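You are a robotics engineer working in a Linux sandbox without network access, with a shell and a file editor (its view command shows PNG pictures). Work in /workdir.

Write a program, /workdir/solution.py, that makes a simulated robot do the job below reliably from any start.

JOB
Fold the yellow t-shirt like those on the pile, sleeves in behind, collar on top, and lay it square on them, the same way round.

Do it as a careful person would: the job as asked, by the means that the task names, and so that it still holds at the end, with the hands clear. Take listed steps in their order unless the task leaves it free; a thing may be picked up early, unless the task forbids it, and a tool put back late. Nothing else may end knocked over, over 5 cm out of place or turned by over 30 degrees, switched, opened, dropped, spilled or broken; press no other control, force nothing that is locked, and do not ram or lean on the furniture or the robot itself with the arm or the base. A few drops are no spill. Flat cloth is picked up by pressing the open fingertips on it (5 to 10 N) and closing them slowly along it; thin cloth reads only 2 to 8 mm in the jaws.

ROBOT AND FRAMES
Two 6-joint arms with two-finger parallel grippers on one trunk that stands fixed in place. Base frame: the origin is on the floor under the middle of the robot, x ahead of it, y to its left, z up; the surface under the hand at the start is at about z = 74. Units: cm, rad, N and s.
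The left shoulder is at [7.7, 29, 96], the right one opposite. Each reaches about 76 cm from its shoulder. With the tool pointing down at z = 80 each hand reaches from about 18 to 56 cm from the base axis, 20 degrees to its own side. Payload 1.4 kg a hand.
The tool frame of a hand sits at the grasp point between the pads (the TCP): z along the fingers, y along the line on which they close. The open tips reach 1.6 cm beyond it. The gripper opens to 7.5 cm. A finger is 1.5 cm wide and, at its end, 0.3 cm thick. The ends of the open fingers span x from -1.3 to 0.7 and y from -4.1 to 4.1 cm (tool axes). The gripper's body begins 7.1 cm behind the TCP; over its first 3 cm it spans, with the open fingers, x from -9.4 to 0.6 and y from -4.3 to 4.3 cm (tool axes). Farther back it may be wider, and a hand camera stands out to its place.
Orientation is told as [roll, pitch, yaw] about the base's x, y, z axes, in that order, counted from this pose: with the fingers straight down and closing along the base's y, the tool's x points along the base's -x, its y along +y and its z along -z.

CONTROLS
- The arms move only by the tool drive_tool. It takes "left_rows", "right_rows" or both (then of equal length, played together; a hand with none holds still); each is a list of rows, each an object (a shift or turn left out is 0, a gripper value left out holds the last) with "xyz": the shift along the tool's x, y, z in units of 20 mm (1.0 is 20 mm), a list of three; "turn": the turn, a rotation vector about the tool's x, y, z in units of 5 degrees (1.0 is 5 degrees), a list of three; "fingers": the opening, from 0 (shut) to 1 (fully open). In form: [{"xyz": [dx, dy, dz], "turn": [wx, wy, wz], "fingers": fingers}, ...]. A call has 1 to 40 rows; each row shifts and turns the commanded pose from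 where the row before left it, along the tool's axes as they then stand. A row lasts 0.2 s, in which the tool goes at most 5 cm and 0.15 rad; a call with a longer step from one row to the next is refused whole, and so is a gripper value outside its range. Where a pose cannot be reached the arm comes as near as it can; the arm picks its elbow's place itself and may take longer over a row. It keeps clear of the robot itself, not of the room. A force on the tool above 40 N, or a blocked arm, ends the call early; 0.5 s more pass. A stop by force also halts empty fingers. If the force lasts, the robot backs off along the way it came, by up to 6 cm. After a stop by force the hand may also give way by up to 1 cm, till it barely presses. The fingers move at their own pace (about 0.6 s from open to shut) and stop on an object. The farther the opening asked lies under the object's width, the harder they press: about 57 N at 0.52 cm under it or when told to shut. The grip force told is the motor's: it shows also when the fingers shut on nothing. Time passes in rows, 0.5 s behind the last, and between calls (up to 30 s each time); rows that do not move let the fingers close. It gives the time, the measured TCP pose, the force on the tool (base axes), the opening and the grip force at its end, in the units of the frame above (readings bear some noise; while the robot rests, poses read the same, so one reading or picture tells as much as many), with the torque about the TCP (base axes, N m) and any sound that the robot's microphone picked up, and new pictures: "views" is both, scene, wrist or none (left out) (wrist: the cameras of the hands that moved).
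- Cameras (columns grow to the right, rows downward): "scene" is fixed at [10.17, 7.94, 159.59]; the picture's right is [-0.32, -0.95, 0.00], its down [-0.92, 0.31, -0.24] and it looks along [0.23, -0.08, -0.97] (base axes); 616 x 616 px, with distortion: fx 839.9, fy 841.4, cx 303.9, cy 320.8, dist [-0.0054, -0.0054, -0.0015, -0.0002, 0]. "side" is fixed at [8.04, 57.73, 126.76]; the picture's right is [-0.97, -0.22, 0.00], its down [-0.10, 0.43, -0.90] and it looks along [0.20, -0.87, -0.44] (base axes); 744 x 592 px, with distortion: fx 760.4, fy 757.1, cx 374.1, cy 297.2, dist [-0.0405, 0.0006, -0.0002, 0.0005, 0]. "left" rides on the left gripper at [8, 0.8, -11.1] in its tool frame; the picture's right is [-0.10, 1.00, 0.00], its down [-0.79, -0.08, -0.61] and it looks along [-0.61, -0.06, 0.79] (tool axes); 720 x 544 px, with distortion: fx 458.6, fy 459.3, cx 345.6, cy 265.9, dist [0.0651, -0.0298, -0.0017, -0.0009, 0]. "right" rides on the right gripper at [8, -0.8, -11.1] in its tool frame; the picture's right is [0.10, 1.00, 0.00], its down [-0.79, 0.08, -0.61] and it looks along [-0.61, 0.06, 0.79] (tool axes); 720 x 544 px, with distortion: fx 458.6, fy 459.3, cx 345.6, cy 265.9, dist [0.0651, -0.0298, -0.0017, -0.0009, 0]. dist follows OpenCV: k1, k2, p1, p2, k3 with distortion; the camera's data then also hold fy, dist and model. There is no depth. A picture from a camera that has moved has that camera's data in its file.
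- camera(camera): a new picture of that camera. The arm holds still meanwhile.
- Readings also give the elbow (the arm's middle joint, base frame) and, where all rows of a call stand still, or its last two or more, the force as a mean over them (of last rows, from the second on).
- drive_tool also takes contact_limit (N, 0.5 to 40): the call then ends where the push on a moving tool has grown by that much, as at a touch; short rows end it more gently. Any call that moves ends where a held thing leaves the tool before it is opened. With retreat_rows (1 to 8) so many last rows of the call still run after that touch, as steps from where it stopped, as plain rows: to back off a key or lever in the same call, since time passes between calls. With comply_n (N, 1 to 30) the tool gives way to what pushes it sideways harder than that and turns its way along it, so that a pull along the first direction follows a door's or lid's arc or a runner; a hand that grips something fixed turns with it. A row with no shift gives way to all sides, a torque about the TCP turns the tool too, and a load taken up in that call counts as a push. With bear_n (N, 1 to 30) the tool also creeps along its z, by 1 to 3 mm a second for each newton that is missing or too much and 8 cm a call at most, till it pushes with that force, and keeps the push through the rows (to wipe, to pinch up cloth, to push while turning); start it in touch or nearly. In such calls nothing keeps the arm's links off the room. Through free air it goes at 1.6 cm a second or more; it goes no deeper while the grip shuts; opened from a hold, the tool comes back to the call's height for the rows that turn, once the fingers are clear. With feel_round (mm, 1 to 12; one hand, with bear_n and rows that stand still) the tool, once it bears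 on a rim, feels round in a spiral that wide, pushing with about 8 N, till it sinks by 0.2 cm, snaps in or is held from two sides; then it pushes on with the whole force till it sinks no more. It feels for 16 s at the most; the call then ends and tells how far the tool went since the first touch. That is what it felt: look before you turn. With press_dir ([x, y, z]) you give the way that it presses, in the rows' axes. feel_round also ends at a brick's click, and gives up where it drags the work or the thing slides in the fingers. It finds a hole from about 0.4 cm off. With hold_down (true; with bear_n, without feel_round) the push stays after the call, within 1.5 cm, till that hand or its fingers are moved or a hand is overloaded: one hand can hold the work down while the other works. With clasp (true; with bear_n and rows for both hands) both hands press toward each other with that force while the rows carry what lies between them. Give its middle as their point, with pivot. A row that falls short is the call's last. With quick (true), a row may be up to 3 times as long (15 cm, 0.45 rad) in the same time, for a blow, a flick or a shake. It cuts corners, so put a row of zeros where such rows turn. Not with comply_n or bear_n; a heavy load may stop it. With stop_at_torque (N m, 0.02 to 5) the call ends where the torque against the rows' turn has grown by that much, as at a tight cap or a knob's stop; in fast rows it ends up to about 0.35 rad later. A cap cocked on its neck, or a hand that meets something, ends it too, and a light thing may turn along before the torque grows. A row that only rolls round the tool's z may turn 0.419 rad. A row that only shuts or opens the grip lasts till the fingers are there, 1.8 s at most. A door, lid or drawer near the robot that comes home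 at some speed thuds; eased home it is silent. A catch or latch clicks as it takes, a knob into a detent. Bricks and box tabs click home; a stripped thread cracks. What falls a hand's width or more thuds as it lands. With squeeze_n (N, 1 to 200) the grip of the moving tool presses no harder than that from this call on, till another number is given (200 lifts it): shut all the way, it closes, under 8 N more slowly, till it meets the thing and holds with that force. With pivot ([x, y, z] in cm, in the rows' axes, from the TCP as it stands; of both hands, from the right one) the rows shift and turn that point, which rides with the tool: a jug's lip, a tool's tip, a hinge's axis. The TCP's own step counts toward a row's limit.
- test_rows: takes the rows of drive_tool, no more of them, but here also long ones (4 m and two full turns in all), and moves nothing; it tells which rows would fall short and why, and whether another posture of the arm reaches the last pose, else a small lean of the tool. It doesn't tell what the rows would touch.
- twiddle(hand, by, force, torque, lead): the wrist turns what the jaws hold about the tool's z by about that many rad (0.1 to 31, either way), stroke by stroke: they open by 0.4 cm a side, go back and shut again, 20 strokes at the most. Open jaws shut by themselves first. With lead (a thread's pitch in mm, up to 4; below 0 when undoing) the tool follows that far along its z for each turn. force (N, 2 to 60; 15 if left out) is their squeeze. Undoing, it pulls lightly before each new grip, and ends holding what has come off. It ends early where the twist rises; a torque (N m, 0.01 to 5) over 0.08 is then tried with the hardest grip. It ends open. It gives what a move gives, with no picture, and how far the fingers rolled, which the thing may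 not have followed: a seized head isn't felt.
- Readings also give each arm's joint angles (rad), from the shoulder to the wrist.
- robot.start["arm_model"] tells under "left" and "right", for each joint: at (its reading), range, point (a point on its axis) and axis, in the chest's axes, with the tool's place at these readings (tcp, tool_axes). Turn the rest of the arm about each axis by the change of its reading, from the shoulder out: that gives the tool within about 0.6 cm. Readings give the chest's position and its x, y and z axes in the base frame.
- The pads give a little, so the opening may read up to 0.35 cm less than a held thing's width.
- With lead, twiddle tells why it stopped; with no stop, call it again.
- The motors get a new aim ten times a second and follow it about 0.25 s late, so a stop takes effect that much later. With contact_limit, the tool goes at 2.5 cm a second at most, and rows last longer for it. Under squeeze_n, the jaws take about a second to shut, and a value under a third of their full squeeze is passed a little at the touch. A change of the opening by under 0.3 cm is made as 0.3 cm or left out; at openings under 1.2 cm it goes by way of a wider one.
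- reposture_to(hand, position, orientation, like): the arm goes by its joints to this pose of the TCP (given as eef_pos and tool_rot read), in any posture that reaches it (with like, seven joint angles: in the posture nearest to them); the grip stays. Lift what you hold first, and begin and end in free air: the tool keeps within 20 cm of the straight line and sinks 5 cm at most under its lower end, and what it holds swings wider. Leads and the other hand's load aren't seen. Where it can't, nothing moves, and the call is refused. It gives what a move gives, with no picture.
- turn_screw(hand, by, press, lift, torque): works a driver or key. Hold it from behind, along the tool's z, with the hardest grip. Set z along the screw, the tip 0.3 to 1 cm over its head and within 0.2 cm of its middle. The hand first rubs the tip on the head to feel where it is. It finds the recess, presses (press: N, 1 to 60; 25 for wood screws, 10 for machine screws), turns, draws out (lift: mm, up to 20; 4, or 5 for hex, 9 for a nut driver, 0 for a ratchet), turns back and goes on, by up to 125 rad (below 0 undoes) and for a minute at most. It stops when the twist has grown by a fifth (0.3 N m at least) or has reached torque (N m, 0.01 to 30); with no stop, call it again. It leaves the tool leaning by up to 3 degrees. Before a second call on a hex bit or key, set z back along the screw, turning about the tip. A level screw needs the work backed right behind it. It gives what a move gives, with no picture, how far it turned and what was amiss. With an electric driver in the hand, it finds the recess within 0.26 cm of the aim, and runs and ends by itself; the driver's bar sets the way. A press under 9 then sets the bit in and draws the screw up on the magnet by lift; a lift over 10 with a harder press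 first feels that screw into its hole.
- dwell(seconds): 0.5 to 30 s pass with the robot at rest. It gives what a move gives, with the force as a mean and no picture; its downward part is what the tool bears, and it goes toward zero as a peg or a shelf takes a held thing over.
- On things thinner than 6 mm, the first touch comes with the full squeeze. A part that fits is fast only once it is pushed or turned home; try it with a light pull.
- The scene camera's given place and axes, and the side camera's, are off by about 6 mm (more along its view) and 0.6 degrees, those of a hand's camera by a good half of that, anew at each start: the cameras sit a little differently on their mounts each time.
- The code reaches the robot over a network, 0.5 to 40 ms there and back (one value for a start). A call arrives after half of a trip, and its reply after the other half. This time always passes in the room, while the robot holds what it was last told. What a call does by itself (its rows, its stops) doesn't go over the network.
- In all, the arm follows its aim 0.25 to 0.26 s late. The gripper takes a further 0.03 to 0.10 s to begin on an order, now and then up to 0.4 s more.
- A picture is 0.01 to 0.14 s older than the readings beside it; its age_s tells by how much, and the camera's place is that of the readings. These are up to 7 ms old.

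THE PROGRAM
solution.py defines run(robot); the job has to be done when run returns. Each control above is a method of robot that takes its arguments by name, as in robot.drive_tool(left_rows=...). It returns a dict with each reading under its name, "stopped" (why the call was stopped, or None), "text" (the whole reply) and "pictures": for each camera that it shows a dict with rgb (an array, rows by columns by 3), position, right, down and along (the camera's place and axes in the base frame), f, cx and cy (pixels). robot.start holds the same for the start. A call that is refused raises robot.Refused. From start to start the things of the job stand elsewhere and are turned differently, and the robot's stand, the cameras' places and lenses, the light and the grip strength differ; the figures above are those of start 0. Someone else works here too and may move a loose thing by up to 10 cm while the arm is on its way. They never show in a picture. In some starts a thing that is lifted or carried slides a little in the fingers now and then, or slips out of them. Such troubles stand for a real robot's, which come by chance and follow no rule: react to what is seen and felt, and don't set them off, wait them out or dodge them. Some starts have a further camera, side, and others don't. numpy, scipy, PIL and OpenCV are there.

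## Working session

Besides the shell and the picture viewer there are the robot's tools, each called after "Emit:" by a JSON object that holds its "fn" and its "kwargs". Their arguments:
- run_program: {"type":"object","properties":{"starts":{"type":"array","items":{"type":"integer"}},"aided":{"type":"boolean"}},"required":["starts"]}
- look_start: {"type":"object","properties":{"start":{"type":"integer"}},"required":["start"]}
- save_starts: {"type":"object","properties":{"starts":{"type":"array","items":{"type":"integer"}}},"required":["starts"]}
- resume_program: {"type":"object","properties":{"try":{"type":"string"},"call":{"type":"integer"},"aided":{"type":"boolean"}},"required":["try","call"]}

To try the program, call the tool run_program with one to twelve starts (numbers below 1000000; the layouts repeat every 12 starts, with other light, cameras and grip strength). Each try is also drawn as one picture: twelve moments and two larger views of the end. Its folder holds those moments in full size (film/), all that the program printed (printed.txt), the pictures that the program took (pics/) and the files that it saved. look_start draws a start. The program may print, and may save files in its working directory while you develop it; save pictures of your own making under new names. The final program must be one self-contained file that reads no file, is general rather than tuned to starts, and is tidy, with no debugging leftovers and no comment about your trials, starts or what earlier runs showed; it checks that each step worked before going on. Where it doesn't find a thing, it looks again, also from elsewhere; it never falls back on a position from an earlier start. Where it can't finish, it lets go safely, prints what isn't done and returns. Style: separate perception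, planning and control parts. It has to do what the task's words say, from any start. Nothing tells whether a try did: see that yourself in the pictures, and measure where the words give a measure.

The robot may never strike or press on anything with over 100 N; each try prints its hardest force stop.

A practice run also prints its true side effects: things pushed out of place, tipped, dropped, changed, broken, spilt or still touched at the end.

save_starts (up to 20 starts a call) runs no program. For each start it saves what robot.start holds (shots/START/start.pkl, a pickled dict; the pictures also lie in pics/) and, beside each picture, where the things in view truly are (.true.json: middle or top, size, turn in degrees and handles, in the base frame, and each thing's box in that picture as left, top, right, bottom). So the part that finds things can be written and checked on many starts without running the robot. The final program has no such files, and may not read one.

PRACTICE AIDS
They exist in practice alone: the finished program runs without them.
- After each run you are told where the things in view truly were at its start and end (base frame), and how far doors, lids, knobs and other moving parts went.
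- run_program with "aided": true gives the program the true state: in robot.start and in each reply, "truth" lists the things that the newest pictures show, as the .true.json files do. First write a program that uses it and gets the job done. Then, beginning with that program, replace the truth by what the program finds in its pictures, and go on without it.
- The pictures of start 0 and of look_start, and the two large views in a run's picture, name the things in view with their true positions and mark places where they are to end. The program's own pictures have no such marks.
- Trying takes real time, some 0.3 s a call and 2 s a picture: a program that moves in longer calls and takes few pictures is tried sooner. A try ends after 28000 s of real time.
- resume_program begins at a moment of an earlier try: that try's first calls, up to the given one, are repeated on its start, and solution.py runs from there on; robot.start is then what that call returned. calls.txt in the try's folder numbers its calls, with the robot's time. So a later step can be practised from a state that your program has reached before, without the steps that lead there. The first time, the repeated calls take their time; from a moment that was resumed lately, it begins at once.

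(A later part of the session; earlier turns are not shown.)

```bash
cd /workdir && ls && wc -l src/* && cat src/h_job.py
```

```text
dev
exp
pics
runs
shots
solution.py
src
src_old
src_v2
src_v3
src_v4
src_v5
start0
tools
v
   280 src/a_geometry.py
   182 src/b_cameras.py
   133 src/c1_scene.py
   178 src/c2_shirt.py
    91 src/c3_pile.py
   230 src/d_motion.py
   377 src/e_tasks.py
   146 src/f_control.py
   322 src/g_skills.py
   267 src/h_job.py
  2206 total


# ======================================================================================
# The job
# ======================================================================================

class Job:
    """Each step looks at the shirt, checks the step before it, acts, and returns the step that comes next."""

    MAX_STEPS = 120

    def __init__(self, robot):
        self.start, self.refused = robot.start, robot.Refused
        self.start = start_of(robot)  # DEV
        models = {hand: ArmModel(self.start, hand) for hand in HANDS}
        self.room = Room()
        planner = MotionPlanner(models, self.room)
        self.arms = Arms(robot, planner, Calibration(models))
        self.eyes = Eyes(self.arms, self.room)
        self.hands = Hands(self.arms, self.eyes)
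        self.grasps, self.sites, self.recogniser = Grasps(planner), Sites(planner), Recogniser()
        self.lays = []           # the names of the lays since the last trouble
        self.lane = None         # of the last lay
        self.flaps = 0           # so many side folds since the shirt lay flat
        self.expected = None     # how the shirt is to lie when it is flat
        self.hem = None          # where it lay as the shoulders were folded over it
        self.deeper = {}         # so much is added to each hand's bite of the packet, after it took too little
        self.refusals = Counter()

    def run(self):
        step, misses = self.get_bearings, 0
        step = restore(self) or step  # DEV
        for _ in range(self.MAX_STEPS):
            if checkpoint(self, step): return True  # DEV
            try:
                step, misses = step(), 0
            except (Trouble, self.refused) as trouble:
                log("  TROUBLE", trouble)  # DEV
                self.grasps.failed += [(hand, pinch.place) for hand, pinch in self.hands.tried.items()]
                misses = misses + 1 if isinstance(trouble, Missed) else 0
                if not 0 < misses < 3:
                    self.let_go()
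                    step = self.spread if self.room.pile else self.get_bearings
            if step is None:
                return True
        return False

    def passes(self, check, *faults):
        """Faults are 1 at their limits. Each refusal makes that check a little milder, so the job comes to an end."""
        passed = max(faults) < 1 + 0.1 * self.refusals[check]
        self.refusals[check] += not passed
        return passed

    def let_go(self):
        """After trouble: cloth that still hangs from a hand is laid on the table."""
        hanging = [hand for hand in self.hands.held if self.arms.opening(hand) > Hands.EMPTY
                   and self.arms.tip(hand)[2] > TABLE_Z + 10]
        with suppress(Trouble, self.refused):
            self.hands.release([hand for hand in HANDS if hand not in hanging[:1]])
            if hanging:
                self.lays = []
                self.eyes.park([OTHER[hanging[0]]])
                self.lay_by_one_tip(self.arms.tip(hanging[0])[:2])
        with suppress(Trouble, self.refused):
            self.hands.release()

    def get_bearings(self):
        views = [View(name, picture) for name, picture in self.start["pictures"].items()]
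        for view in views:
            self.room.add(view)
        self.room.update()
        views = self.eyes.calibrate(self.eyes.survey(2.0).centre) + self.eyes.scan_table()
        self.find_pile(find_patch(views, RED, 5.0, self.room.heights < TABLE_Z + Room.WALL))
        return self.spread

    def find_pile(self, near):
        if near is None:
            raise Trouble("the pile is not in sight")
        self.room.pile = pile_in(self.eyes.survey_stack(RED, near))
        self.room.update()
        log("  PILE", show(self.room.pile))  # DEV

    # Spreading the shirt out, face down with its collar toward the robot

    def best_hang(self, top, earlier):
        """The hang that leads soonest to a flat shirt, with its grasp; earlier are the lays before it, the last first."""
        layout, yoke = self.recogniser.recognise(top)
        grasp = self.grasps.for_hang(top, SHOULDER_HANG, yoke) if earlier[:1] != [SHOULDER_HANG.name] else None
        options = [(0.7 * grasp.cost, SHOULDER_HANG, grasp)] if grasp else []
        for hang in OTHER_HANGS:
            grasp = self.grasps.for_hang(top, hang, layout)
            if grasp and earlier[:3].count(hang.name) < 2:
                cost = 0.7 * grasp.cost + 0.2 * self.sites.lane(hang.lay(), HANDS, hang.width)[1]
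                options.append((hang.detour + cost + 1.5 * earlier[:2].count(hang.name), hang, grasp))
        return min(options, key=lambda option: option[0])[1:] if options else None

    def spread(self, top=None):
        top = top or self.eyes.survey(0.6 if self.lane else 2.0)
        two_handed = list(takewhile(lambda name: name != BY_ONE_TIP.name, reversed(self.lays)))
        best = self.best_hang(top, two_handed) if len(two_handed) < 11 else None
        if best:
            return self.hang(top, *best)
        if two_handed and two_handed.count(BY_APEX.name) < 2:
            grasp = self.grasps.apex(top, self.lane.axis)
            log("  APEX", round(grasp.gap, 1), round(grasp.cost, 1))  # DEV
            if grasp.cost < AWKWARD and grasp.gap > 14:
                self.lay_by_both_hands(top, grasp, BY_APEX, grasp.gap + 3)
                return self.spread
        if self.lays[-2:] == [BY_ONE_TIP.name] * 2:
            grasp = self.grasps.ends(top, self.lane.axis)
            log("  ENDS", round(grasp.gap, 1), round(grasp.cost, 1))  # DEV
            if grasp.cost < AWKWARD and grasp.gap > 28:
                self.lay_by_both_hands(top, grasp, BY_BOTH_ENDS, 45)
                return self.spread
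        hand_costs = {hand: self.sites.lane(BY_ONE_TIP, [hand], 0)[1] for hand in HANDS}
        grasp = self.grasps.tip(top, self.lane.origin if self.lays and not two_handed else top.centre,
                                {hand: cost - min(hand_costs.values()) for hand, cost in hand_costs.items()})
        self.hands.take(top, grasp)
        self.lay_by_one_tip(grasp.frame.origin)
        return self.spread

    def lay_by_one_tip(self, place):
        """The point that hung lowest comes to lie at the lane's far end; it is mostly a corner."""
        self.lane, self.hands.gap = self.sites.lane(BY_ONE_TIP, self.hands.held, 0)[0], 0.0
        log("  LAY tip", show(self.lane))  # DEV
        self.hands.lift(BY_ONE_TIP, Frame(place, 0.0), self.lane)
        self.lay_down(BY_ONE_TIP)

    def lay_by_both_hands(self, top, grasp, lay, width):
        lane, cost = self.sites.lane(lay, HANDS, width)
        log("  LAY", lay.name, show(lane), round(cost, 1))  # DEV
        self.hands.take(top, grasp)
        self.hands.lift(lay, grasp.frame, lane)
        self.lane = lane if abs(self.hands.gap - width) < 4 else self.sites.lane(lay, HANDS, self.hands.gap)[0]
        if self.lane is not lane: log("  RELANE", show(self.lane))  # DEV
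        self.lay_down(lay)

    def lay_down(self, lay):
        self.hands.lay(lay, self.lane)
        self.lays.append(lay.name)
        self.hands.tried, self.grasps.failed = {}, []

    def hang(self, top, hang, grasp):
        self.lay_by_both_hands(top, grasp, hang.lay(), hang.width)
        if hang.detour:
            return self.spread
        self.expected = Layout(self.lane.to_table(hang.laid(np.zeros(2))), self.lane.turn + np.pi, np.zeros((0, 2)))
        return self.check_flat

    def check_flat(self):
        top = self.eyes.survey()
        body = self.expected.fitted(top, sleeves=False).fitted(top, sleeves=False)
        cloth = body.to_local(top.points)
        sleeves = [np.sum(side * cloth[:, 1] > Shirt.HEM[1] + 1) * top.grid.step ** 2 for side in (1, -1)]
        log("  FLAT", show(body), np.round(sleeves), top.print_at)  # DEV
        if min(sleeves) < 10 or top.print_at is not None or not self.passes("flat", body.misfit / 0.5):
            return self.lay_again(top)
        self.expected, self.flaps = body, 0
        self.lays = []
        return self.fold_sides(top)

    def lay_again(self, top):
        """Hanging by the shoulders once more mostly smooths the shirt, unless its collar has turned over."""
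        yoke = Yoke.near(top, self.expected.to_table(Shirt.NECK), self.expected.turn)
        reach = np.ptp(self.expected.to_local(top.outline)[:, 0])
        log("  AGAIN", round(yoke.misfit, 2), round(reach, 1))  # DEV
        worth_it = reach > 35.0 and yoke.misfit < 0.6 and self.lays[-3:] != [SHOULDER_HANG.name] * 3
        grasp = self.grasps.for_hang(top, SHOULDER_HANG, yoke if worth_it and yoke.face < 0 else None)
        return self.hang(top, SHOULDER_HANG, grasp) if grasp else self.spread(top)

    # Folding

    def fold_sides(self, top=None):
        top, body = top or self.eyes.survey(), self.expected
        flap = Flap.due(top, body)
        log("  WIDTHS", widths(body.to_local(top.outline)))  # DEV
        if flap is None:
            return self.fold_in_half(top)
        if self.flaps >= 7:
            raise Trouble("the sides do not stay folded in")
        log("  FLAP", flap.spot.point, round(flap.line, 1), round(flap.slack, 1))  # DEV
        grasp = self.grasps.either_hand(flap.spot.pinch(top, body.to_table))
        (pinch,) = grasp.pinches.values()
        self.hands.take(top, grasp)
        self.hands.turn_over(flap.path(body, pinch), pinch.place)
        self.flaps += 1
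        return self.fold_sides

    def fold_in_half(self, top):
        """Takes the shoulders over to the hem: the sleeves end inside, and the collar on top, away from the robot."""
        strip = Packet.around(top, self.expected.turn)
        log("  STRIP", show(strip))  # DEV
        if not self.passes("strip", *np.abs(strip.size - (37.5, 17.8)) / 2.5, (1 - strip.filled) / 0.16):
            raise Trouble("the sides are not folded in neatly")
        corner = replace(STRIP_SHOULDER, point=strip.size / 2 - (1.8, 1.6))
        grasp = self.grasps.either_way([spot.pinch(top, strip.to_table, height=0.6, scoop=0.08) for spot in corner.pair()])
        lane = Frame(grasp.frame.origin, strip.turn + np.pi)
        held = strip.to_local(lane.origin)
        self.hands.take(top, grasp, lane)
        self.hands.gap += 0.3
        self.hands.fold_along(lane, SHOULDER_LIFT)
        guess = Hem(strip.to_table((HEM_DRAW - strip.size[0] / 2, 0)), lane.turn, strip.size[1])
        self.hem = guess.seen_in(self.arms.view("scene"))
        log("  HALVE", show(lane), "held", held, "hem", guess.to_local(self.hem.origin), round(self.hem.width, 1))  # DEV
        self.hands.fold_along(Frame(self.hem.to_table((0, -held[1])), lane.turn), halving_path(held[0] - strip.size[0] / 2 + 0.7))
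        self.hands.release(away_from=lane.to_table((-50, 0)))
        self.deeper = dict.fromkeys(HANDS, 0.0)
        return self.lay_on_pile

    # Laying the folded shirt on the pile

    def lay_on_pile(self):
        """Takes the packet by its sides, and lays it on the pile from its fold on."""
        self.find_pile(self.room.pile.origin)
        top = self.eyes.survey(1.5)
        packet, pile = Packet.around(top, self.hem.turn), self.room.pile
        log("  PACKET", show(packet), top.print_at is not None and packet.to_local(top.print_at))  # DEV
        if top.print_at is None or not self.passes("packet", *np.abs(packet.size - pile.size - 0.8) / 3.0, (1 - packet.filled) / 0.18):
            raise Trouble("the shirt is not folded neatly")
        grasp = self.grasps.packet_sides(top, packet, self.hem, self.deeper, pile.turn)
        self.hands.take(top, grasp)
        missed = self.hands.left_behind(grasp.frame)
        tlog(self.arms)  # DEV
        if missed:
            self.deeper.update({hand: self.deeper[hand] + 1.2 for hand in missed})
            self.hands.bear([(grasp.frame, 0, 1.5, 0.0)], 2.0)
            self.hands.release(away_from=grasp.frame.origin, sweep=2.0)
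            raise Missed("a pinch left the lower half of the packet behind")
        held = packet.to_local(grasp.frame.origin)
        drop, level = held[0] + packet.size[0] / 2 + 0.5, pile.height + 1.0
        lane = Frame(pile.to_table(held - [drop - 0.5, 0]), pile.turn)
        raising = raising_path(level + drop + 3)
        ahead, height, pitch = raising[-1]
        raised = Frame(grasp.frame.to_table((ahead, 0)), grasp.frame.turn)
        self.hands.bear([(grasp.frame, *point) for point in raising]
                        + [(raised.toward(lane, part), 0, height, pitch) for part in (0.33, 0.67, 1)], 2.5)
        self.hands.bear([(lane, *point) for point in lowering_path(drop, level)], 2.0)
        self.hands.release(away_from=lane.to_table((drop, 0)), sweep=2.0)
        return self.inspect

    def inspect(self):
        """Ends the job where the shirt lies neatly on the pile; else it is taken off again."""
        pile = self.room.pile
        top = self.eyes.survey_stack(YELLOW, pile.origin)
        packet = Packet.around(top, pile.turn)
        edges = np.abs(np.abs(pile.to_local(packet.corners())) - pile.size / 2)
        log("  FINAL", show(packet), pile.to_local(packet.origin), np.degrees(wrap(packet.turn - pile.turn)).round(1), "edges", edges.max().round(1), top.print_at is not None and packet.to_local(top.print_at))  # DEV
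        if CFG.get('again'): return self.take_off_pile(top)  # DEV
        if top.print_at is None or not self.passes("final", edges.max() / 2.5, (1 - packet.filled) / 0.15, packet.stray / 1.5):
            return self.take_off_pile(top)
        self.eyes.park()
        return None

    def take_off_pile(self, top):
        pile = self.room.pile
        place = top.points[length(top.points - (top.centre + pile.origin) / 2).argmin()]
        grasp = self.grasps.either_hand(Pinch(place, left_of(pile.axis), 4.5, pile.height + 3.0, 0.0, floor=pile.height))
        self.hands.take(top, grasp)
        self.hands.carry([(grasp.frame, 0, pile.height + 28)], 2.5)
        self.lays = []
        self.lay_by_one_tip(place)
        return self.spread


def run(robot):
    if not Job(robot).run():
        print("The shirt is not folded and laid on the pile.")
```

```bash
cd /workdir && cat src/g_skills.py
```

```text
# ======================================================================================
# Control: looking
# ======================================================================================

class Eyes:
    """Moves the cameras to where they can see, and hands their views to perception."""

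    AREA = Grid((8, -62), (92, 76), 0.15)
    STEEP = (0.0, -0.3, 0.0)
    FILL_POSTURES = (STEEP, (1.2, -0.1, 0.25), (-1.2, -0.1, -0.25), STEEP)
    STACK_POSTURES = FILL_POSTURES[:3] + ((0.6, 0.35, 0.0), (-0.6, 0.35, 0.0))
    SCAN = (((36, -36), (-0.5, -0.2, 0)), ((58, -12), (0, 0, 0)), ((36, 38), (0.5, -0.2, 0)), ((58, 24), (0, 0, 0)))
    CALIBRATION_POSTURES = ((-1.4, 0.0, 0.3, 42), (-0.7, 0.5, -0.3, 28), (0.0, -0.2, 0.0, 42),
                            (0.7, 0.5, 0.3, 28), (1.4, 0.0, -0.3, 42))

    def __init__(self, arms, room):
        self.arms, self.room, self.planner = arms, room, arms.planner

    def rise(self, hand):
        tip = self.arms.told[hand][0]
        return Goal(np.r_[tip[:2], max(tip[2], TABLE_Z + TRAVEL)], fingers=1.0)

    def park(self, hands=HANDS):
        """Takes hands aside, out of the scene camera's and each other's way."""
        goals = {hand: Goal(np.array([28.0, 44 * SIDE[hand], TABLE_Z + 26]), yaw=-0.6 * SIDE[hand]) for hand in hands}
        goals = {hand: [self.rise(hand), goal] for hand, goal in goals.items()
                 if length(goal.tip - self.arms.told[hand][0]) > 2}
        try:
            if goals:
                self.arms.move(goals)
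        except NoWay:
            for hand in sorted(goals, key=lambda hand: -SIDE[hand] * self.arms.tip(hand)[1]):
                try:
                    self.arms.move({hand: goals[hand]})
                except NoWay:
                    self.arms.go_home(hand)
                    self.arms.move({hand: goals[hand][-1]})

    def look(self, hand, target, distance=40.0, posture=STEEP):
        self.park([OTHER[hand]])
        goal = self.planner.viewpoint(hand, target, distance, posture, self.arms.told[OTHER[hand]])
        self.arms.move({hand: [self.rise(hand), goal]})
        self.arms.settle([hand])
        return self.arms.view(hand)

    def nearer_hand(self, point):
        return min(HANDS, key=lambda hand: self.planner.arms[hand].distance(point))

    def look_around(self, targets):
        """Views of targets (place, height, distance, posture) that can be had; they add to the map of the room."""
        views = []
        for place, height, distance, posture in targets:
            try:
                views.append(self.look(self.nearer_hand(place), above(place, height), distance, posture))
            except Trouble:
                log("  skipped a view")  # DEV
                continue
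            self.room.add(views[-1])
        self.room.update()
        return views

    def scan_table(self):
        return self.look_around((place, 0, 48, posture) for place, posture in self.SCAN)

    def survey(self, height=0.6):
        """The whole shirt from above."""
        self.park()
        top = TopView(self.AREA, height).add(self.arms.view("scene"))
        if self.AREA.area(top.shirt_mask()) < 20:
            for view in self.scan_table():
                top.add(view)
        for posture in self.FILL_POSTURES:
            spots = top.blind_spots()
            if not spots:
                break
            view = self.look(self.nearer_hand(spots[0]), above(spots[0], 0), posture=posture)
            shift, agreement = top.offset(view, spots[0], 14, 3.0)
            log("  fill", spots[0], shift, round(agreement, 2))  # DEV
            if agreement > 0.2:
                view.position = view.position + np.r_[shift, 0]
            top.add(view)
        top.finish()
        dump(self.arms, top)  # DEV
        return top

    def survey_stack(self, colour, near):
        """The top shirt of the pile from above."""
        views = []
        for posture in self.STACK_POSTURES:
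            if len(views) < 3:
                views += self.look_around([(near, 5, 48, posture)])
        if len(views) < 2:
            raise Trouble("there is no view of the pile")
        top = top_of_stack(views, colour, near)
        for posture in self.FILL_POSTURES[:2]:
            for view in self.look_around((spot, top.height, 42, posture) for spot in top.blind_spots()[:1]):
                top.add(view).finish()
        dump(self.arms, top)  # DEV
        return top

    def sees_cloth(self, hand, place):
        """Whether the hand's camera shows more of the shirt than of the table at that place."""
        classes = self.arms.view(hand).from_above(Grid.around(place, 0.6, 0.15), 0.4)[0]
        log("  peek", hand, np.sum(classes == YELLOW), np.sum(classes == TABLE))  # DEV
        return np.sum(classes == YELLOW) > np.sum(classes == TABLE)

    def calibrate(self, centre):
        """Views the shirt from many sides, to learn the cameras' and the joints' errors and the table's extent."""
        self.park()
        views = [self.arms.view("scene")]
        for hand in HANDS:
            for *posture, distance in self.CALIBRATION_POSTURES:
                try:
                    views.append(self.look(hand, above(centre, 2), distance, posture))
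                except Trouble:
                    log("  skipped a view")  # DEV
                    continue
        used = self.arms.calibration.fit(views, centre)
        log("  used", "".join(name[0] for name in used), {k: np.r_[np.degrees(e[:6]), e[6:9]] if len(e) > 6 else np.r_[np.degrees(e[:3]), e[3:]] for k, e in self.arms.calibration.errors.items()})  # DEV
        self.arms.recalibrate()
        self.room.seen[:] = False
        for view in views:
            self.room.add(view)
        self.room.update()
        return views


# ======================================================================================
# Control: handling cloth
# ======================================================================================

@dataclass
class Hold:
    """How a hand stood as it took hold, against the grasp's frame."""
    ahead: float
    yaw: float
    lean: np.ndarray
    outward: float


class Hands:
    """Takes, carries and lays cloth."""

    HOVER = 4.5
    EMPTY = 0.06         # jaws that read less hold nothing
    FIRM = 0.14          # a hold that reads less would slip

    def __init__(self, arms, eyes):
        self.arms, self.eyes, self.planner = arms, eyes, arms.planner
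        self.held = {}       # a Hold for each hand that holds cloth
        self.gap = 0.0       # between the hands
        self.tried = {}      # the pinches last asked for

    def aim(self, top, pinches):
        """Brings the hands over their pinches; returns the pinches as close views correct them."""
        axes, cost = self.planner.pinch_axes(pinches)
        log("  pinch", {h: (p.place, np.degrees(wrap(yaw_and_lean(axes[h])[0] - heading(p.outward) + np.pi / 2) % np.pi + np.pi / 2).round() % 180 - 90, np.degrees(yaw_and_lean(axes[h])[1]).round()) for h, p in pinches.items()}, round(cost, 2))  # DEV
        mark([p.place for p in pinches.values()])  # DEV
        self.eyes.park([hand for hand in HANDS if hand not in pinches])
        self.arms.move_freely({hand: [self.eyes.rise(hand), Goal(above(pinch.middle, pinch.floor + TRAVEL), fingers=pinch.opening / JAW),
                                      Goal(above(pinch.middle, pinch.height + self.HOVER), axes[hand])]
                               for hand, pinch in pinches.items()})
        self.arms.settle(pinches)
        corrected = {}
        for hand, pinch in pinches.items():
            view = self.arms.view(hand)
            shift, agreement = top.offset(view, pinch.place, 8, 2.5)
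            steepness = unit(view.position - above(pinch.place, 0))[2]
            log("  close", hand, shift, round(agreement, 2))  # DEV
            corrected[hand] = replace(pinch, place=pinch.place - shift * steepness ** 3 * np.clip(4 * agreement - 0.8, 0, 1))
        return corrected

    def pinch(self, hand, pinch, patience=4):
        """From just above the cloth: presses the open fingertips on it and closes them along it."""
        closing = unit(self.arms.told[hand][1][:2, 1])
        sweep = -closing * np.sign(closing @ pinch.outward) * pinch.opening / 2
        skid = 1.5 * self.arms.told[hand][1][:2, 2]       # of leaning fingers, as they are pressed down
        self.arms.shift({hand: above(pinch.place - sweep - skid, pinch.height + 2.2) - self.arms.tip(hand)}, speed=0.8,
                        fingers={hand: pinch.opening / JAW})
        tip, axes = self.arms.told[hand]
        creep = np.interp(self.planner.arms[hand].distance(tip), (28, 40), (0.17, 0.32))      # in a row; less near the shoulder
        wait = [(tip, axes, None)] * min(34, math.ceil(patience + (tip[2] - TABLE_Z - pinch.floor) / creep))
        sinking = math.sin(pinch.scoop) * pinch.opening / 2 + 0.1       # keeps the outer finger down as it closes
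        shut = [(tip + np.r_[sweep, -sinking] * part, axes, pinch.opening / JAW * (1 - part)) for part in np.linspace(0.2, 1, 5)]
        self.arms.play({hand: wait + shut}, bear_n=6.0, press_dir=(axes.T @ -UP).tolist())

    def take(self, top, grasp, frame=None):
        """Makes the grasp's pinches; one that takes too little is made again, deeper.

        From then on the hands move with the frame, which is the grasp's own if none is given."""
        frame, self.tried = frame or grasp.frame, grasp.pinches
        if grasp.cost > 3 * AWKWARD:
            raise Trouble("no hold on the shirt is within reach")
        for hand, pinch in self.aim(top, grasp.pinches).items():
            yaw, lean = yaw_and_lean(self.arms.told[hand][1])
            self.held[hand] = Hold(frame.to_local(grasp.pinches[hand].place)[0], yaw - frame.turn,
                                   frame.to_local(frame.origin + lean), heading(pinch.outward) - frame.turn)
            for attempt in range(3):
                deeper = replace(pinch, place=pinch.place - 0.7 * attempt * pinch.outward, opening=pinch.opening + 0.9 * attempt)
                self.pinch(hand, deeper, 4 + 3 * attempt)
                if self.arms.opening(hand) >= self.FIRM:
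                    break
                log("  weak", hand, self.arms.opening(hand))  # DEV
                self.open([hand])
                self.arms.shift({hand: 2.5 * UP})
            else:
                self.release()
                raise Missed("a pinch took no hold")
        self.gap = np.ptp([frame.to_local(pinch.place)[1] for pinch in grasp.pinches.values()])
        log("  HELD", [self.arms.opening(hand) for hand in self.held], round(self.gap, 1))  # DEV

    def move(self, goals, speed):
        self.arms.move(goals, speed)
        if min(self.arms.opening(hand) for hand in self.held) < self.EMPTY:
            raise Trouble("the shirt slipped out of the fingers")

    def goal(self, hand, lane, ahead, height):
        """Two hands go side by side across the lane, and turn with it."""
        return Goal(above(lane.to_table((ahead, SIDE[hand] * self.gap / 2)), height),
                    yaw=self.held[hand].yaw + lane.turn if len(self.held) > 1 else None)

    def carry(self, stations, speed):
        """Takes hanging cloth through stations (lane, so far ahead, so high)."""
        self.move({hand: [self.goal(hand, *station) for station in stations] for hand in self.held}, speed)

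    def fold_along(self, lane, path):
        """As the held edge turns over, each hand's yaw goes over into its mirror image, so the corners stay flat."""
        def goal(hand, ahead, height, turned):
            plain = self.goal(hand, lane, ahead + self.held[hand].ahead * (1 - 2 * turned), height)
            return replace(plain, yaw=plain.yaw - turned * wrap(2 * self.held[hand].yaw + np.pi),
                           lean=-0.15 * lane.axis if turned > 0.6 else None)
        self.move({hand: [goal(hand, *point) for point in path] for hand in HANDS}, 2.5)

    def bear(self, stations, speed):
        """Takes a packet through stations (lane, so far ahead, so high, pitch); the hands keep their lean besides."""
        def goal(hand, lane, ahead, height, pitch):
            return replace(self.goal(hand, lane, ahead, height),
                           lean=lane.to_table(self.held[hand].lean + (pitch, 0)) - lane.origin)
        self.move({hand: [goal(hand, *station) for station in stations] for hand in HANDS}, speed)

    def left_behind(self, lane):
        """Lifts the sides of a packet a little. Returns the hands under which a layer stays on the table."""
        places, missed = {hand: self.arms.tip(hand)[:2] for hand in HANDS}, []
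        for hand in HANDS:
            inward = -SIDE[hand] * left_of(lane.axis)
            self.bear([(Frame(lane.origin + 2 * inward, lane.turn), 0, 5, 0.0)], 2.0)
            if self.eyes.sees_cloth(hand, places[hand] + 2.9 * lane.axis + 0.3 * inward):
                missed.append(hand)
        return missed

    def stretch(self, widest):
        """Draws the hands apart till the cloth holds them back, then gives a little."""
        while True:
            line = self.arms.told["left"][0] - self.arms.told["right"][0]
            shifts = {hand: 0.6 * SIDE[hand] * unit(line) for hand in HANDS}
            if length(line) > widest or length(line) - length(self.arms.tip("left") - self.arms.tip("right")) > 0.9 \
                    or any(self.planner.violation(hand, tip + shifts[hand], axes, 0.3) > 0.3
                           for hand, (tip, axes) in self.arms.told.items()):
                break
            self.arms.shift(shifts)
        log("  GAP", round(self.gap, 1), round(length(line), 1))  # DEV
        self.gap = length(line) - 1.2

    def carry_along(self, lay, stations, speed):
        """Carries the cloth through the stations of a lay, which is shortened where it is out of reach."""
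        for part in (1.0, 0.9):
            with suppress(NoWay):
                return self.carry(stations(lay.shortened(part).path), speed)
            log("  SHORTER", part)  # DEV
        return self.carry(stations(lay.shortened(0.8).path), speed)

    def lift(self, lay, start, lane):
        """Lifts the held cloth from the frame start to the far end of the lane; two hands pull it taut there."""
        def stations(path):
            far_end = Frame(lane.to_table((path[0][0], 0)), lane.turn)
            return [(start.toward(far_end, part), 0, max(rise * path[0][1], lifted * (1 - part ** 2)))
                    for part, rise in ((0, 0.15), (0.25, 0.55), (0.6, 0.9), (1, 1))]

        lifted = min(self.arms.told[hand][0][2] for hand in self.held) - TABLE_Z
        for hold in self.held.values():
            hold.yaw += flip_twist(hold.outward)
        self.carry_along(lay, stations, 3.5)
        if len(self.held) > 1:
            self.stretch(lay.widest)

    def lay(self, lay, lane):
        """Lays the hanging cloth along the lane and lets go."""
        self.carry_along(lay, lambda path: [(lane, *point) for point in path], 3.0)
        self.release(away_from=lane.to_table(lay.cover.mean(0)))

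    def turn_over(self, path, start):
        """Takes one hand along a path, with the fingers pointing back to where they took hold, and lets go."""
        (hand,) = self.held
        yaw = yaw_and_lean(self.arms.told[hand][1])[0]
        self.move({hand: [Goal(tip, yaw=yaw, lean=0.6 * unit(start - path[-1, :2])) for tip in path]}, 2.0)
        self.release(away_from=start)

    def open(self, hands):
        self.arms.shift({hand: np.zeros(3) for hand in hands},
                        fingers={hand: max(2.5, self.arms.opening(hand)) / JAW for hand in hands})

    def release(self, hands=HANDS, away_from=None, sweep=3.5):
        """Lets go. The open fingers then sweep so far away from that place, which smooths the pinched edge."""
        hands = [hand for hand in hands if self.held.pop(hand, None) is not None]
        if not hands:
            return
        self.open(hands)
        goals = {}
        for hand in hands:
            tip, axes = self.arms.told[hand]
            end = tip + 0.4 * UP
            if away_from is not None:
                end[:2] += sweep * unit(tip[:2] - away_from)
                end[0] = max(end[0], min(tip[0], NEAREST))
            yaw, lean = yaw_and_lean(axes)
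            goals[hand] = [Goal(end, yaw=yaw, lean=lean), Goal(end + 6 * UP, yaw=yaw)]
        try:
            self.arms.move(goals, 1.5)
        except NoWay:
            self.arms.shift({hand: 6 * UP for hand in hands})
```

```bash
cd /workdir && cat src/e_tasks.py
```

```text
# ======================================================================================
# Planning: where to take the shirt
# ======================================================================================

WAIST_WIDTH = 17.0   # of the shirt with its sides folded in; it spreads a little as it is folded in half
HEM_WIDTH = 18.4
NARROWEST_GAP = 9.6  # between two hands that pinch side by side
AWKWARD = 5.0        # pinches that cost more are not tried


def tip_pinch(top, toward):
    """A pinch of the cloth's farthest point that way."""
    tip = top.outline[(top.outline @ toward).argmax()]
    outward = unit(tip - top.points[length(top.points - tip) < 3.5].mean(0))
    return Pinch(tip - 3.2 * outward, outward, 4.2, 1.0, strictness=3.0)


def edge_at(top, point, outward):
    """Where a line through point leaves the cloth."""
    line = point + np.arange(-5, 5, 0.1)[:, None] * outward
    inside = top.grid.sample(top.depth, line) > 0
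    return line[np.flatnonzero(inside)[-1]] if inside.any() else point


def corner_near(top, point, outward):
    """The point of the outline near that one which stands out farthest."""
    away = length(top.outline - point)
    near = away < max(5.0, away.min() + 1)
    return top.outline[near][(top.outline[near] @ outward - 0.15 * away[near]).argmax()]


@dataclass
class Spot:
    """A place to pinch on an edge or at a corner, in the frame of the shirt; the pinch takes in so deep a bite."""
    point: tuple
    outward: tuple
    find: callable = edge_at
    bite: float = 2.2
    strictness: float = 3.0

    def on(self, side):
        return replace(self, point=np.multiply(self.point, (1, side)), outward=unit(self.outward) * (1, side))

    def pair(self):
        return self.on(1), self.on(-1)

    @property
    def held(self):
        return self.point - self.bite * self.outward

    def pinch(self, top, place, **options):
        """The pinch on the cloth as it is seen; place tells where points of the shirt lie on the table."""
        outward = unit(place(self.point - 0.5 * self.outward) - place(self.point - 1.5 * self.outward))
        edge = self.find(top, place(self.point), outward)
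        return Pinch(edge - self.bite * outward, outward, self.bite + 1.3, strictness=self.strictness, **options)


SHOULDER = Spot((14.6, 12.5), (0.87, 0.49), strictness=2.0)
HEM_CORNER = Spot(Shirt.HEM, (-1, 1), corner_near)
CUFF_CORNER = Spot(Shirt.CUFF, (0.16, 1), corner_near)
SLEEVE = Spot((6.0, 21.0), (0, 1), edge_at, 2.2, 6.0)
SIDE_AT_HEM = Spot((-14.5, 14.1), (0, 1), edge_at, 2.0, 6.0)
STRIP_SHOULDER = Spot((16.9, 7.2), (0.9, 0.44), edge_at, 3.0, 6.0)
PACKET_SIDE = Spot((-7.0, 9.0), (0, 1), edge_at, 3.1, 6.0)


@dataclass
class Grasp:
    """Pinches (hand: Pinch) that are made together."""
    pinches: dict
    cost: float = 0.0

    @property
    def gap(self):
        return length(self.pinches["left"].place - self.pinches["right"].place) if len(self.pinches) > 1 else 0.0

    @property
    def frame(self):
        """From between the hands, headed so that the left one is on the left."""
        places = [self.pinches[hand].place for hand in HANDS if hand in self.pinches]
        return Frame(np.mean(places, 0), wrap(heading(places[0] - places[-1]) - np.pi / 2))


def flip_twist(outward):
    """Cloth that lies behind the hands is turned over as it is laid ahead of them, so each pinch is mirrored.

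    This is the turn that it takes, for a pinch that points that way from straight ahead."""
    return -1.2 * math.sin(2 * outward) * (math.cos(outward) > 0)


def cheapest(options):
    return min(options, key=lambda option: option.cost, default=Grasp({}, np.inf))


@dataclass
class Hang:
    """A way to hang the shirt by two spots, the left hand's first. The spots are told with the shirt face up."""
    name: str
    spots: tuple
    then: list           # the pairs of spots that are taken next
    detour: float        # the more lays have to follow it, the greater
    slack: float = 0.0   # so much cloth is left bunched at the hands, to keep the far end within reach
    drag: float = 1.0    # so far the cloth is drawn over the table, which smooths it

    @property
    def width(self):
        return length(self.spots[0].held - self.spots[1].held)

    def laid(self, points):
        """Where points of the shirt come to lie along the lane."""
        left, right = (spot.held for spot in self.spots)
        frame = Frame((left + right) / 2, heading(left - right) - np.pi / 2)
        return frame.to_local(points) * (np.sign(frame.to_local((0, 0))[0]), 1) - (self.slack, 0)

    def lay(self):
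        cover = np.maximum(self.laid(Shirt.EDGE[::4]), (-2 if self.slack else -np.inf, -np.inf))
        depth = cover[:, 0].max()
        sequel = [[(*self.laid(spot.point - 0.5 * spot.outward), heading(self.laid(spot.point) - self.laid(spot.held)))
                   for spot in pair] for pair in self.then]
        path = np.array([(depth + self.drag, depth + 5), (depth + self.drag + 4, depth + 3), (3, 4), (0, 0)]) + (0, self.slack)
        path[-1] = 0, 1.2 + self.slack / 4
        return Lay(self.name, tuple(path), cover, [sequel], self.width + 7)


# Hung by the shoulders with its front toward the robot, the shirt is laid face down, ready for folding.
# The other hangs bring the shoulders to where they can be taken that way round. The last one leaves them
# beyond the right arm's reach, so a hang by the other side follows it.
SHOULDER_HANG = Hang("shoulders", SHOULDER.pair(),
                     [spot.pair() for spot in (SLEEVE, SIDE_AT_HEM, STRIP_SHOULDER, PACKET_SIDE)], 0.0, drag=3.5)
SIDES = {side: (CUFF_CORNER.on(side), HEM_CORNER.on(side)) for side in (1, -1)}
OTHER_HANGS = [Hang("hem", HEM_CORNER.pair(), [SHOULDER.pair()], 3.5, slack=7.0),
               *(Hang("side", spots, [SHOULDER.pair()], 2.0) for spots in (SIDES[1][::-1], SIDES[-1][::-1], SIDES[-1])),
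               Hang("side", SIDES[1], [SIDES[-1]], 6.0)]


class Grasps:
    """Chooses pinches and the hands that make them."""

    def __init__(self, planner):
        self.planner = planner
        self.failed = []         # hand and place of the pinches that came to nothing, as the shirt lies now

    def rated(self, pinches, end_turn=None, hanging=True):
        """With end_turn, the pair of hands will turn to that heading while they hold."""
        grasp = Grasp(pinches)
        if end_turn is not None:
            turn = grasp.frame.turn
            grasp.pinches = {hand: replace(pinch, twist=wrap(end_turn - turn) + hanging * flip_twist(heading(pinch.outward) - turn))
                             for hand, pinch in pinches.items()}
        failed = any(hand in pinches and length(pinches[hand].place - place) < 3 for hand, place in self.failed)
        grasp.cost = self.planner.pinch_axes(grasp.pinches)[1] + AWKWARD * failed
        return grasp

    def either_hand(self, pinch):
        return cheapest([self.rated({hand: pinch}) for hand in HANDS])

    def either_way(self, pinches, end_turn=None):
        return cheapest([self.rated(dict(zip(HANDS, pinches[::order])), end_turn) for order in (1, -1)])

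    def tip(self, top, away_from, hand_costs):
        """One hand at a point of the bundle that lies far from that place."""
        pinches = [tip_pinch(top, toward) for toward in direction(np.radians(np.arange(0, 360, 30)))]
        pinches.sort(key=lambda pinch: -length(pinch.place - away_from))
        options = []
        for pinch in pinches:
            shortfall = length(pinches[0].place - away_from) - length(pinch.place - away_from)
            for hand in HANDS:
                options.append(self.rated({hand: pinch}))
                options[-1].cost += hand_costs[hand] + 0.5 * shortfall
            if cheapest(options).cost < 2.0 + min(hand_costs.values()):
                break
        return cheapest(options)

    def ends(self, top, axis):
        return self.either_way([tip_pinch(top, -axis), tip_pinch(top, axis)], 0.0)

    def packet_sides(self, top, packet, hem, deeper, end_turn):
        """Both sides of the packet, a little behind the collar. Where the upper half overhangs, the bite is the deeper."""
        spots = dict(zip(HANDS, replace(PACKET_SIDE, point=packet.size / 2 - (5.5, 0)).pair()))
        edges = {hand: edge_at(top, packet.to_table(spot.point), SIDE[hand] * left_of(packet.axis)) for hand, spot in spots.items()}
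        overhang = np.array([SIDE[hand] * hem.to_local(edges[hand])[1] - hem.width / 2 for hand in HANDS])
        extra = 1.2 * np.clip(overhang, 0, 2) + [deeper[hand] for hand in HANDS]
        room = length(edges["left"] - edges["right"]) - 2 * PACKET_SIDE.bite - NARROWEST_GAP
        extra = np.minimum(extra * min(1.0, room / (extra.sum() + 1e-6)), 2.6)
        log("  overhang", overhang, "extra", extra)  # DEV
        return self.rated({hand: replace(spots[hand], bite=PACKET_SIDE.bite + more).pinch(top, packet.to_table, height=1.0, scoop=0.25)
                           for hand, more in zip(HANDS, extra)}, end_turn, hanging=False)

    def apex(self, top, axis):
        """The corner that hung lowest between two hands, and the nearer end of the edge that they held."""
        apex = tip_pinch(top, axis)
        options = [self.either_way([apex, tip_pinch(top, side * left_of(axis) - 0.4 * axis)], 0.0) for side in (1, -1)]
        return min(options, key=lambda grasp: grasp.cost + 0.4 * abs(grasp.gap - 24))

    def for_hang(self, top, hang, known):
        """The grasp for that hang, if its spots lie open and within reach; known is a layout or a yoke."""
        spots = [spot.on(known.face) for spot in hang.spots] if known else []
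        if not spots or not all(known.exposed(spot.point) for spot in spots):
            return None
        grasp = self.rated({hand: spot.pinch(top, known.place) for hand, spot in zip(HANDS, spots)}, 0.0)
        log("  option", hang.name, round(grasp.cost, 1), round(np.degrees(grasp.frame.turn)), round(grasp.gap / hang.width, 2))  # DEV
        return grasp if grasp.cost < AWKWARD and abs(grasp.frame.turn) < 2.1 and 0.72 < grasp.gap / hang.width < 1.25 else None


# ======================================================================================
# Planning: where to lay the shirt
# ======================================================================================

@dataclass
class Lay:
    """A way to lay hanging cloth down along a lane, drawing it toward the lane's origin."""
    name: str
    path: tuple          # of the hands: so far ahead, so high
    cover: np.ndarray    # points round where the cloth comes to lie
    sequels: list        # what may follow, each as pairs of pinches (so far ahead, so far left, closing along that heading)
    widest: float = 0.0  # so far the hands may draw apart
    turns: tuple = tuple(range(-30, 31, 5))

    def shortened(self, part):
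        return replace(self, path=tuple(np.multiply(point, part) for point in self.path[:-2]) + self.path[-2:])


def rectangle(near, far, half_width):
    return resample(np.array([(near, half_width), (far, half_width), (far, -half_width), (near, -half_width)]), 28)


BY_ONE_TIP = Lay("tip", ((44, 46), (3, 4), (0, 1.5)), rectangle(-3, 42, 10),
                 [[((-1, 0, 0), (39, 0, 0))], [((39, 0, 0), (-1, 0, 0))]], turns=tuple(range(-90, 91, 10)))
BY_BOTH_ENDS = Lay("ends", ((30, 36), (34, 29), (3, 4), (0, 1.2)), rectangle(-3, 28, 26),
                   [[((24, 12, 0.6), (24, -12, -0.6)), ((-2, 22, -1.2), (-2, -22, 1.2))]], 50.0)
BY_APEX = Lay("apex", ((38, 43), (42, 40), (3, 4), (0, 1.2)), rectangle(-3, 38, 20),
              [[((31, 12, 0.6), (31, -12, -0.6))]], 50.0)


class Sites:
    """Finds places where the shirt lies on bare table and the hands reach what they take next."""

    RADII = np.arange(12.0, 92.0, 2.0)
    CLOSINGS = np.radians(np.arange(0, 180, 15))
    HEIGHTS = np.arange(1.0, 54.0, 4.0)

    def __init__(self, planner):
        self.planner, self.room = planner, planner.room
        arm = planner.arms["left"]
        places = arm.base[:2] + self.RADII[:, None] * [1, 0]

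        def least(tips, axes, cost, reserve=3.3):
            return (cost + 5 * planner.strain("left", *arm.solve(tips[..., None, :], axes), reserve)).min(-1)

        self.pinch_costs = np.array([least(above(places, 0.5), *planner.pinch_postures("left", Pinch(places[0], outward, 0)))
                                     for outward in direction(self.CLOSINGS)])
        leans = np.radians(np.arange(-30, 95, 5))
        axes = tool_axes(0 * leans, leans[:, None] * [1, 0])
        self.carry_costs = np.array([least(above(places, height), axes, 0.15 * leans ** 2, 2.3) for height in self.HEIGHTS])

    def reach_cost(self, hand, places, height=0.5, closing=None):
        """The cost of having a hand there, or of a pinch there that closes along that heading."""
        arm = self.planner.arms[hand]
        if closing is None:
            table, row = self.carry_costs, np.full(places.shape[:-1], np.abs(self.HEIGHTS - height).argmin())
        else:
            table, row = self.pinch_costs, np.round((closing - arm.bearing(places)) / self.CLOSINGS[1]) % len(self.CLOSINGS)
        column = np.interp(arm.distance(places), self.RADII, np.arange(len(self.RADII)))
        return (ndimage.map_coordinates(table, [row, column], order=1) + 2 * np.maximum(NEAREST + 1 - places[..., 0], 0)
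                + 0.7 * np.maximum(26 - self.planner.arms[OTHER[hand]].distance(places), 0))

    def crowding_cost(self, places):
        """Grows as one hand comes near the line along which the other arm reaches out."""
        aside = np.inf
        for hand in HANDS:
            ray, line = direction(self.planner.arms[hand].bearing(places[hand])), places[OTHER[hand]] - places[hand]
            across, beyond = -SIDE[hand] * (line * left_of(ray)).sum(-1), (line * ray).sum(-1)
            aside = np.minimum(aside, across + np.maximum(beyond, 0) / 2)
        return np.interp(aside, (-20, 2, 8, 18, 24), (20, 6, 1.8, 0.4, 0))

    def pair_cost(self, lanes, pair):
        """The cost of the left and the right hand's pinches in each lane."""
        places = {hand: lanes.to_table([pinch])[:, 0] for hand, pinch in zip(HANDS, pair)}
        return self.crowding_cost(places) + sum(self.reach_cost(hand, places[hand], closing=lanes.turn[:, 0] + pinch[2])
                                                for hand, pinch in zip(HANDS, pair))

    def cover_cost(self, lanes, cover):
        points = lanes.to_table(np.vstack([cover, (cover[::4] + cover.mean(0)) / 2]))
        return (0.07 * np.maximum(2.0 - self.room.clearance(points), 0) ** 2
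                + 0.5 * np.maximum(3.0 - self.room.off_pile(above(points, 0)), 0) ** 2).sum(-1)

    def lane(self, lay, hands, gap):
        """The best lane for that lay, and its cost."""
        origins = Grid((24, -30), (52, 50), 1.5).points().reshape(-1, 1, 2)
        lanes = Frame(np.tile(origins, (len(lay.turns), 1, 1)), np.repeat(np.radians(lay.turns), len(origins))[:, None])
        sequel = np.min([sum(self.pair_cost(lanes, pair) for pair in pairs) for pairs in lay.sequels], 0)
        cost = self.cover_cost(lanes, lay.cover) + 0.3 * lanes.turn[:, 0] ** 2 + np.minimum(sequel, 6.4 + sequel / 5)
        for ahead, height in lay.path[:-2] + lay.path[-1:]:
            places = {hand: lanes.to_table([(ahead, SIDE[hand] * gap / 2)])[:, 0] for hand in hands}
            cost += sum(self.reach_cost(hand, places[hand], height) for hand in hands)
            if len(hands) > 1:
                cost += 0.5 * self.crowding_cost(places)
        best = cost.argmin()
        self.parts = self.cover_cost(lanes, lay.cover)[best], sequel[best]  # DEV
        return Frame(lanes.origin[best, 0], lanes.turn[best, 0]), cost[best]


# ======================================================================================
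# Planning: the folds
# ======================================================================================

@dataclass
class Flap:
    """A part of the shirt's side that one hand folds in."""
    spot: Spot
    line: float          # the fold's outer edge is to pass the pinch so far from the shirt's middle
    drift: float         # so far the hand goes toward the collar, which makes the side below it follow
    slack: float         # so much cloth may lie bunched between the fold and the pinch
    overshoot: float     # a narrow flap turns over only if it is first taken so much too far

    @classmethod
    def due(cls, top, body):
        """The flap to fold next: first the sleeves, then what of the sides has not followed them.

        The second side makes up for the width that the first one has left."""
        outline = body.to_local(top.outline)

        def outermost(side, near, far):
            part = outline[(near < outline[:, 0]) & (outline[:, 0] < far)]
            if not len(part):
                raise Trouble("the shirt has shifted")
            return part[side * part[:, 1] > (side * part[:, 1]).max() - 0.4].mean(0)

        def line(side, near, far, width):
            other = abs(outermost(-side, near, far)[1])
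            return width / 2 + (np.clip(0.8 * (width / 2 - other), -1.0, 0.8) if other < width / 2 + 3 else 0.0)

        for side in (1, -1):
            cuff = outermost(side, 1, 15)
            if abs(cuff[1]) > 12.5:
                bunched = np.clip(0.5 * (Shirt.CUFF[1] - abs(cuff[1])), 0.0, 2.0)
                return cls(replace(SLEEVE.on(side), point=cuff), line(side, -2, 10, WAIST_WIDTH), 1.8, bunched, 0.0)
        side = max((1, -1), key=lambda side: abs(outermost(side, -20, -11)[1]))
        if abs(outermost(side, -20, -11)[1]) > HEM_WIDTH / 2 + 1.6:
            corner = outline[(outline @ (-0.6, side) * (outline[:, 0] < -8)).argmax()]
            return cls(replace(SIDE_AT_HEM.on(side), point=corner + (4.5, 0)), line(side, -20, -11, HEM_WIDTH), 0.5, 0.0, 4.0)
        return None

    def path(self, body, pinch):
        """A low arch over the line of the fold."""
        start = body.to_local(pinch.place)
        across = max(2 * (abs(start[1]) - self.line) - 1.0 + self.slack, 3.0)
        farthest = across + self.overshoot
        peak = 2.6 + 0.3 * farthest
        arch = [(0.17 * farthest, 0.55 * peak), (0.5 * farthest, peak)]
        arch += [(farthest, peak - 0.3), (farthest - 0.8, 3.5)] if self.overshoot else [(0.87 * across, 0.65 * peak + 0.3)]
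        inward, heights = np.array(arch + [(across, 2.1)]).T
        return above(body.to_table(start + np.c_[self.drift * np.minimum(inward / across, 1), -np.sign(start[1]) * inward]), heights)


# Paths of two hands along a lane: so far ahead, so high, and a third figure for the hands' attitude.

HEM_DRAW = 6.7       # about so far the hem follows as the shoulders are lifted
SHOULDER_LIFT = (0, 4, 0.0), (-1, 9, 0.1), (-2.5, 13, 0.2)


def halving_path(end):
    """Takes the lifted shoulders over, to end so far ahead; the third figure is how far they have turned over."""
    return (end - 19, 14, 0.4), (end - 12, 14.5, 0.5), (end - 6, 11.5, 0.7), (end - 2, 6.5, 0.9), (end, 2.8, 1.0)


def raising_path(height):
    """Peels a packet off the table; the third figure pitches the fingers along with it."""
    return (0, 6, 0.2), (-2, 11, 0.5), (-5, height, 0.8)


def lowering_path(drop, base):
    """Sets a packet's fold, which hangs so far under the hands, on its base and lays the packet forward."""
    arc = [(drop * math.cos(angle), base + 0.5 + (drop - 1) * math.sin(angle), pitch) for angle, pitch in ((1.2, 0.7), (0.85, 0.5))]
    return [(0, base + drop - 0.5, 0.8), *arc, (0.88 * drop, base + 7, 0.3), (drop, base + 2.5, 0.0)]
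```

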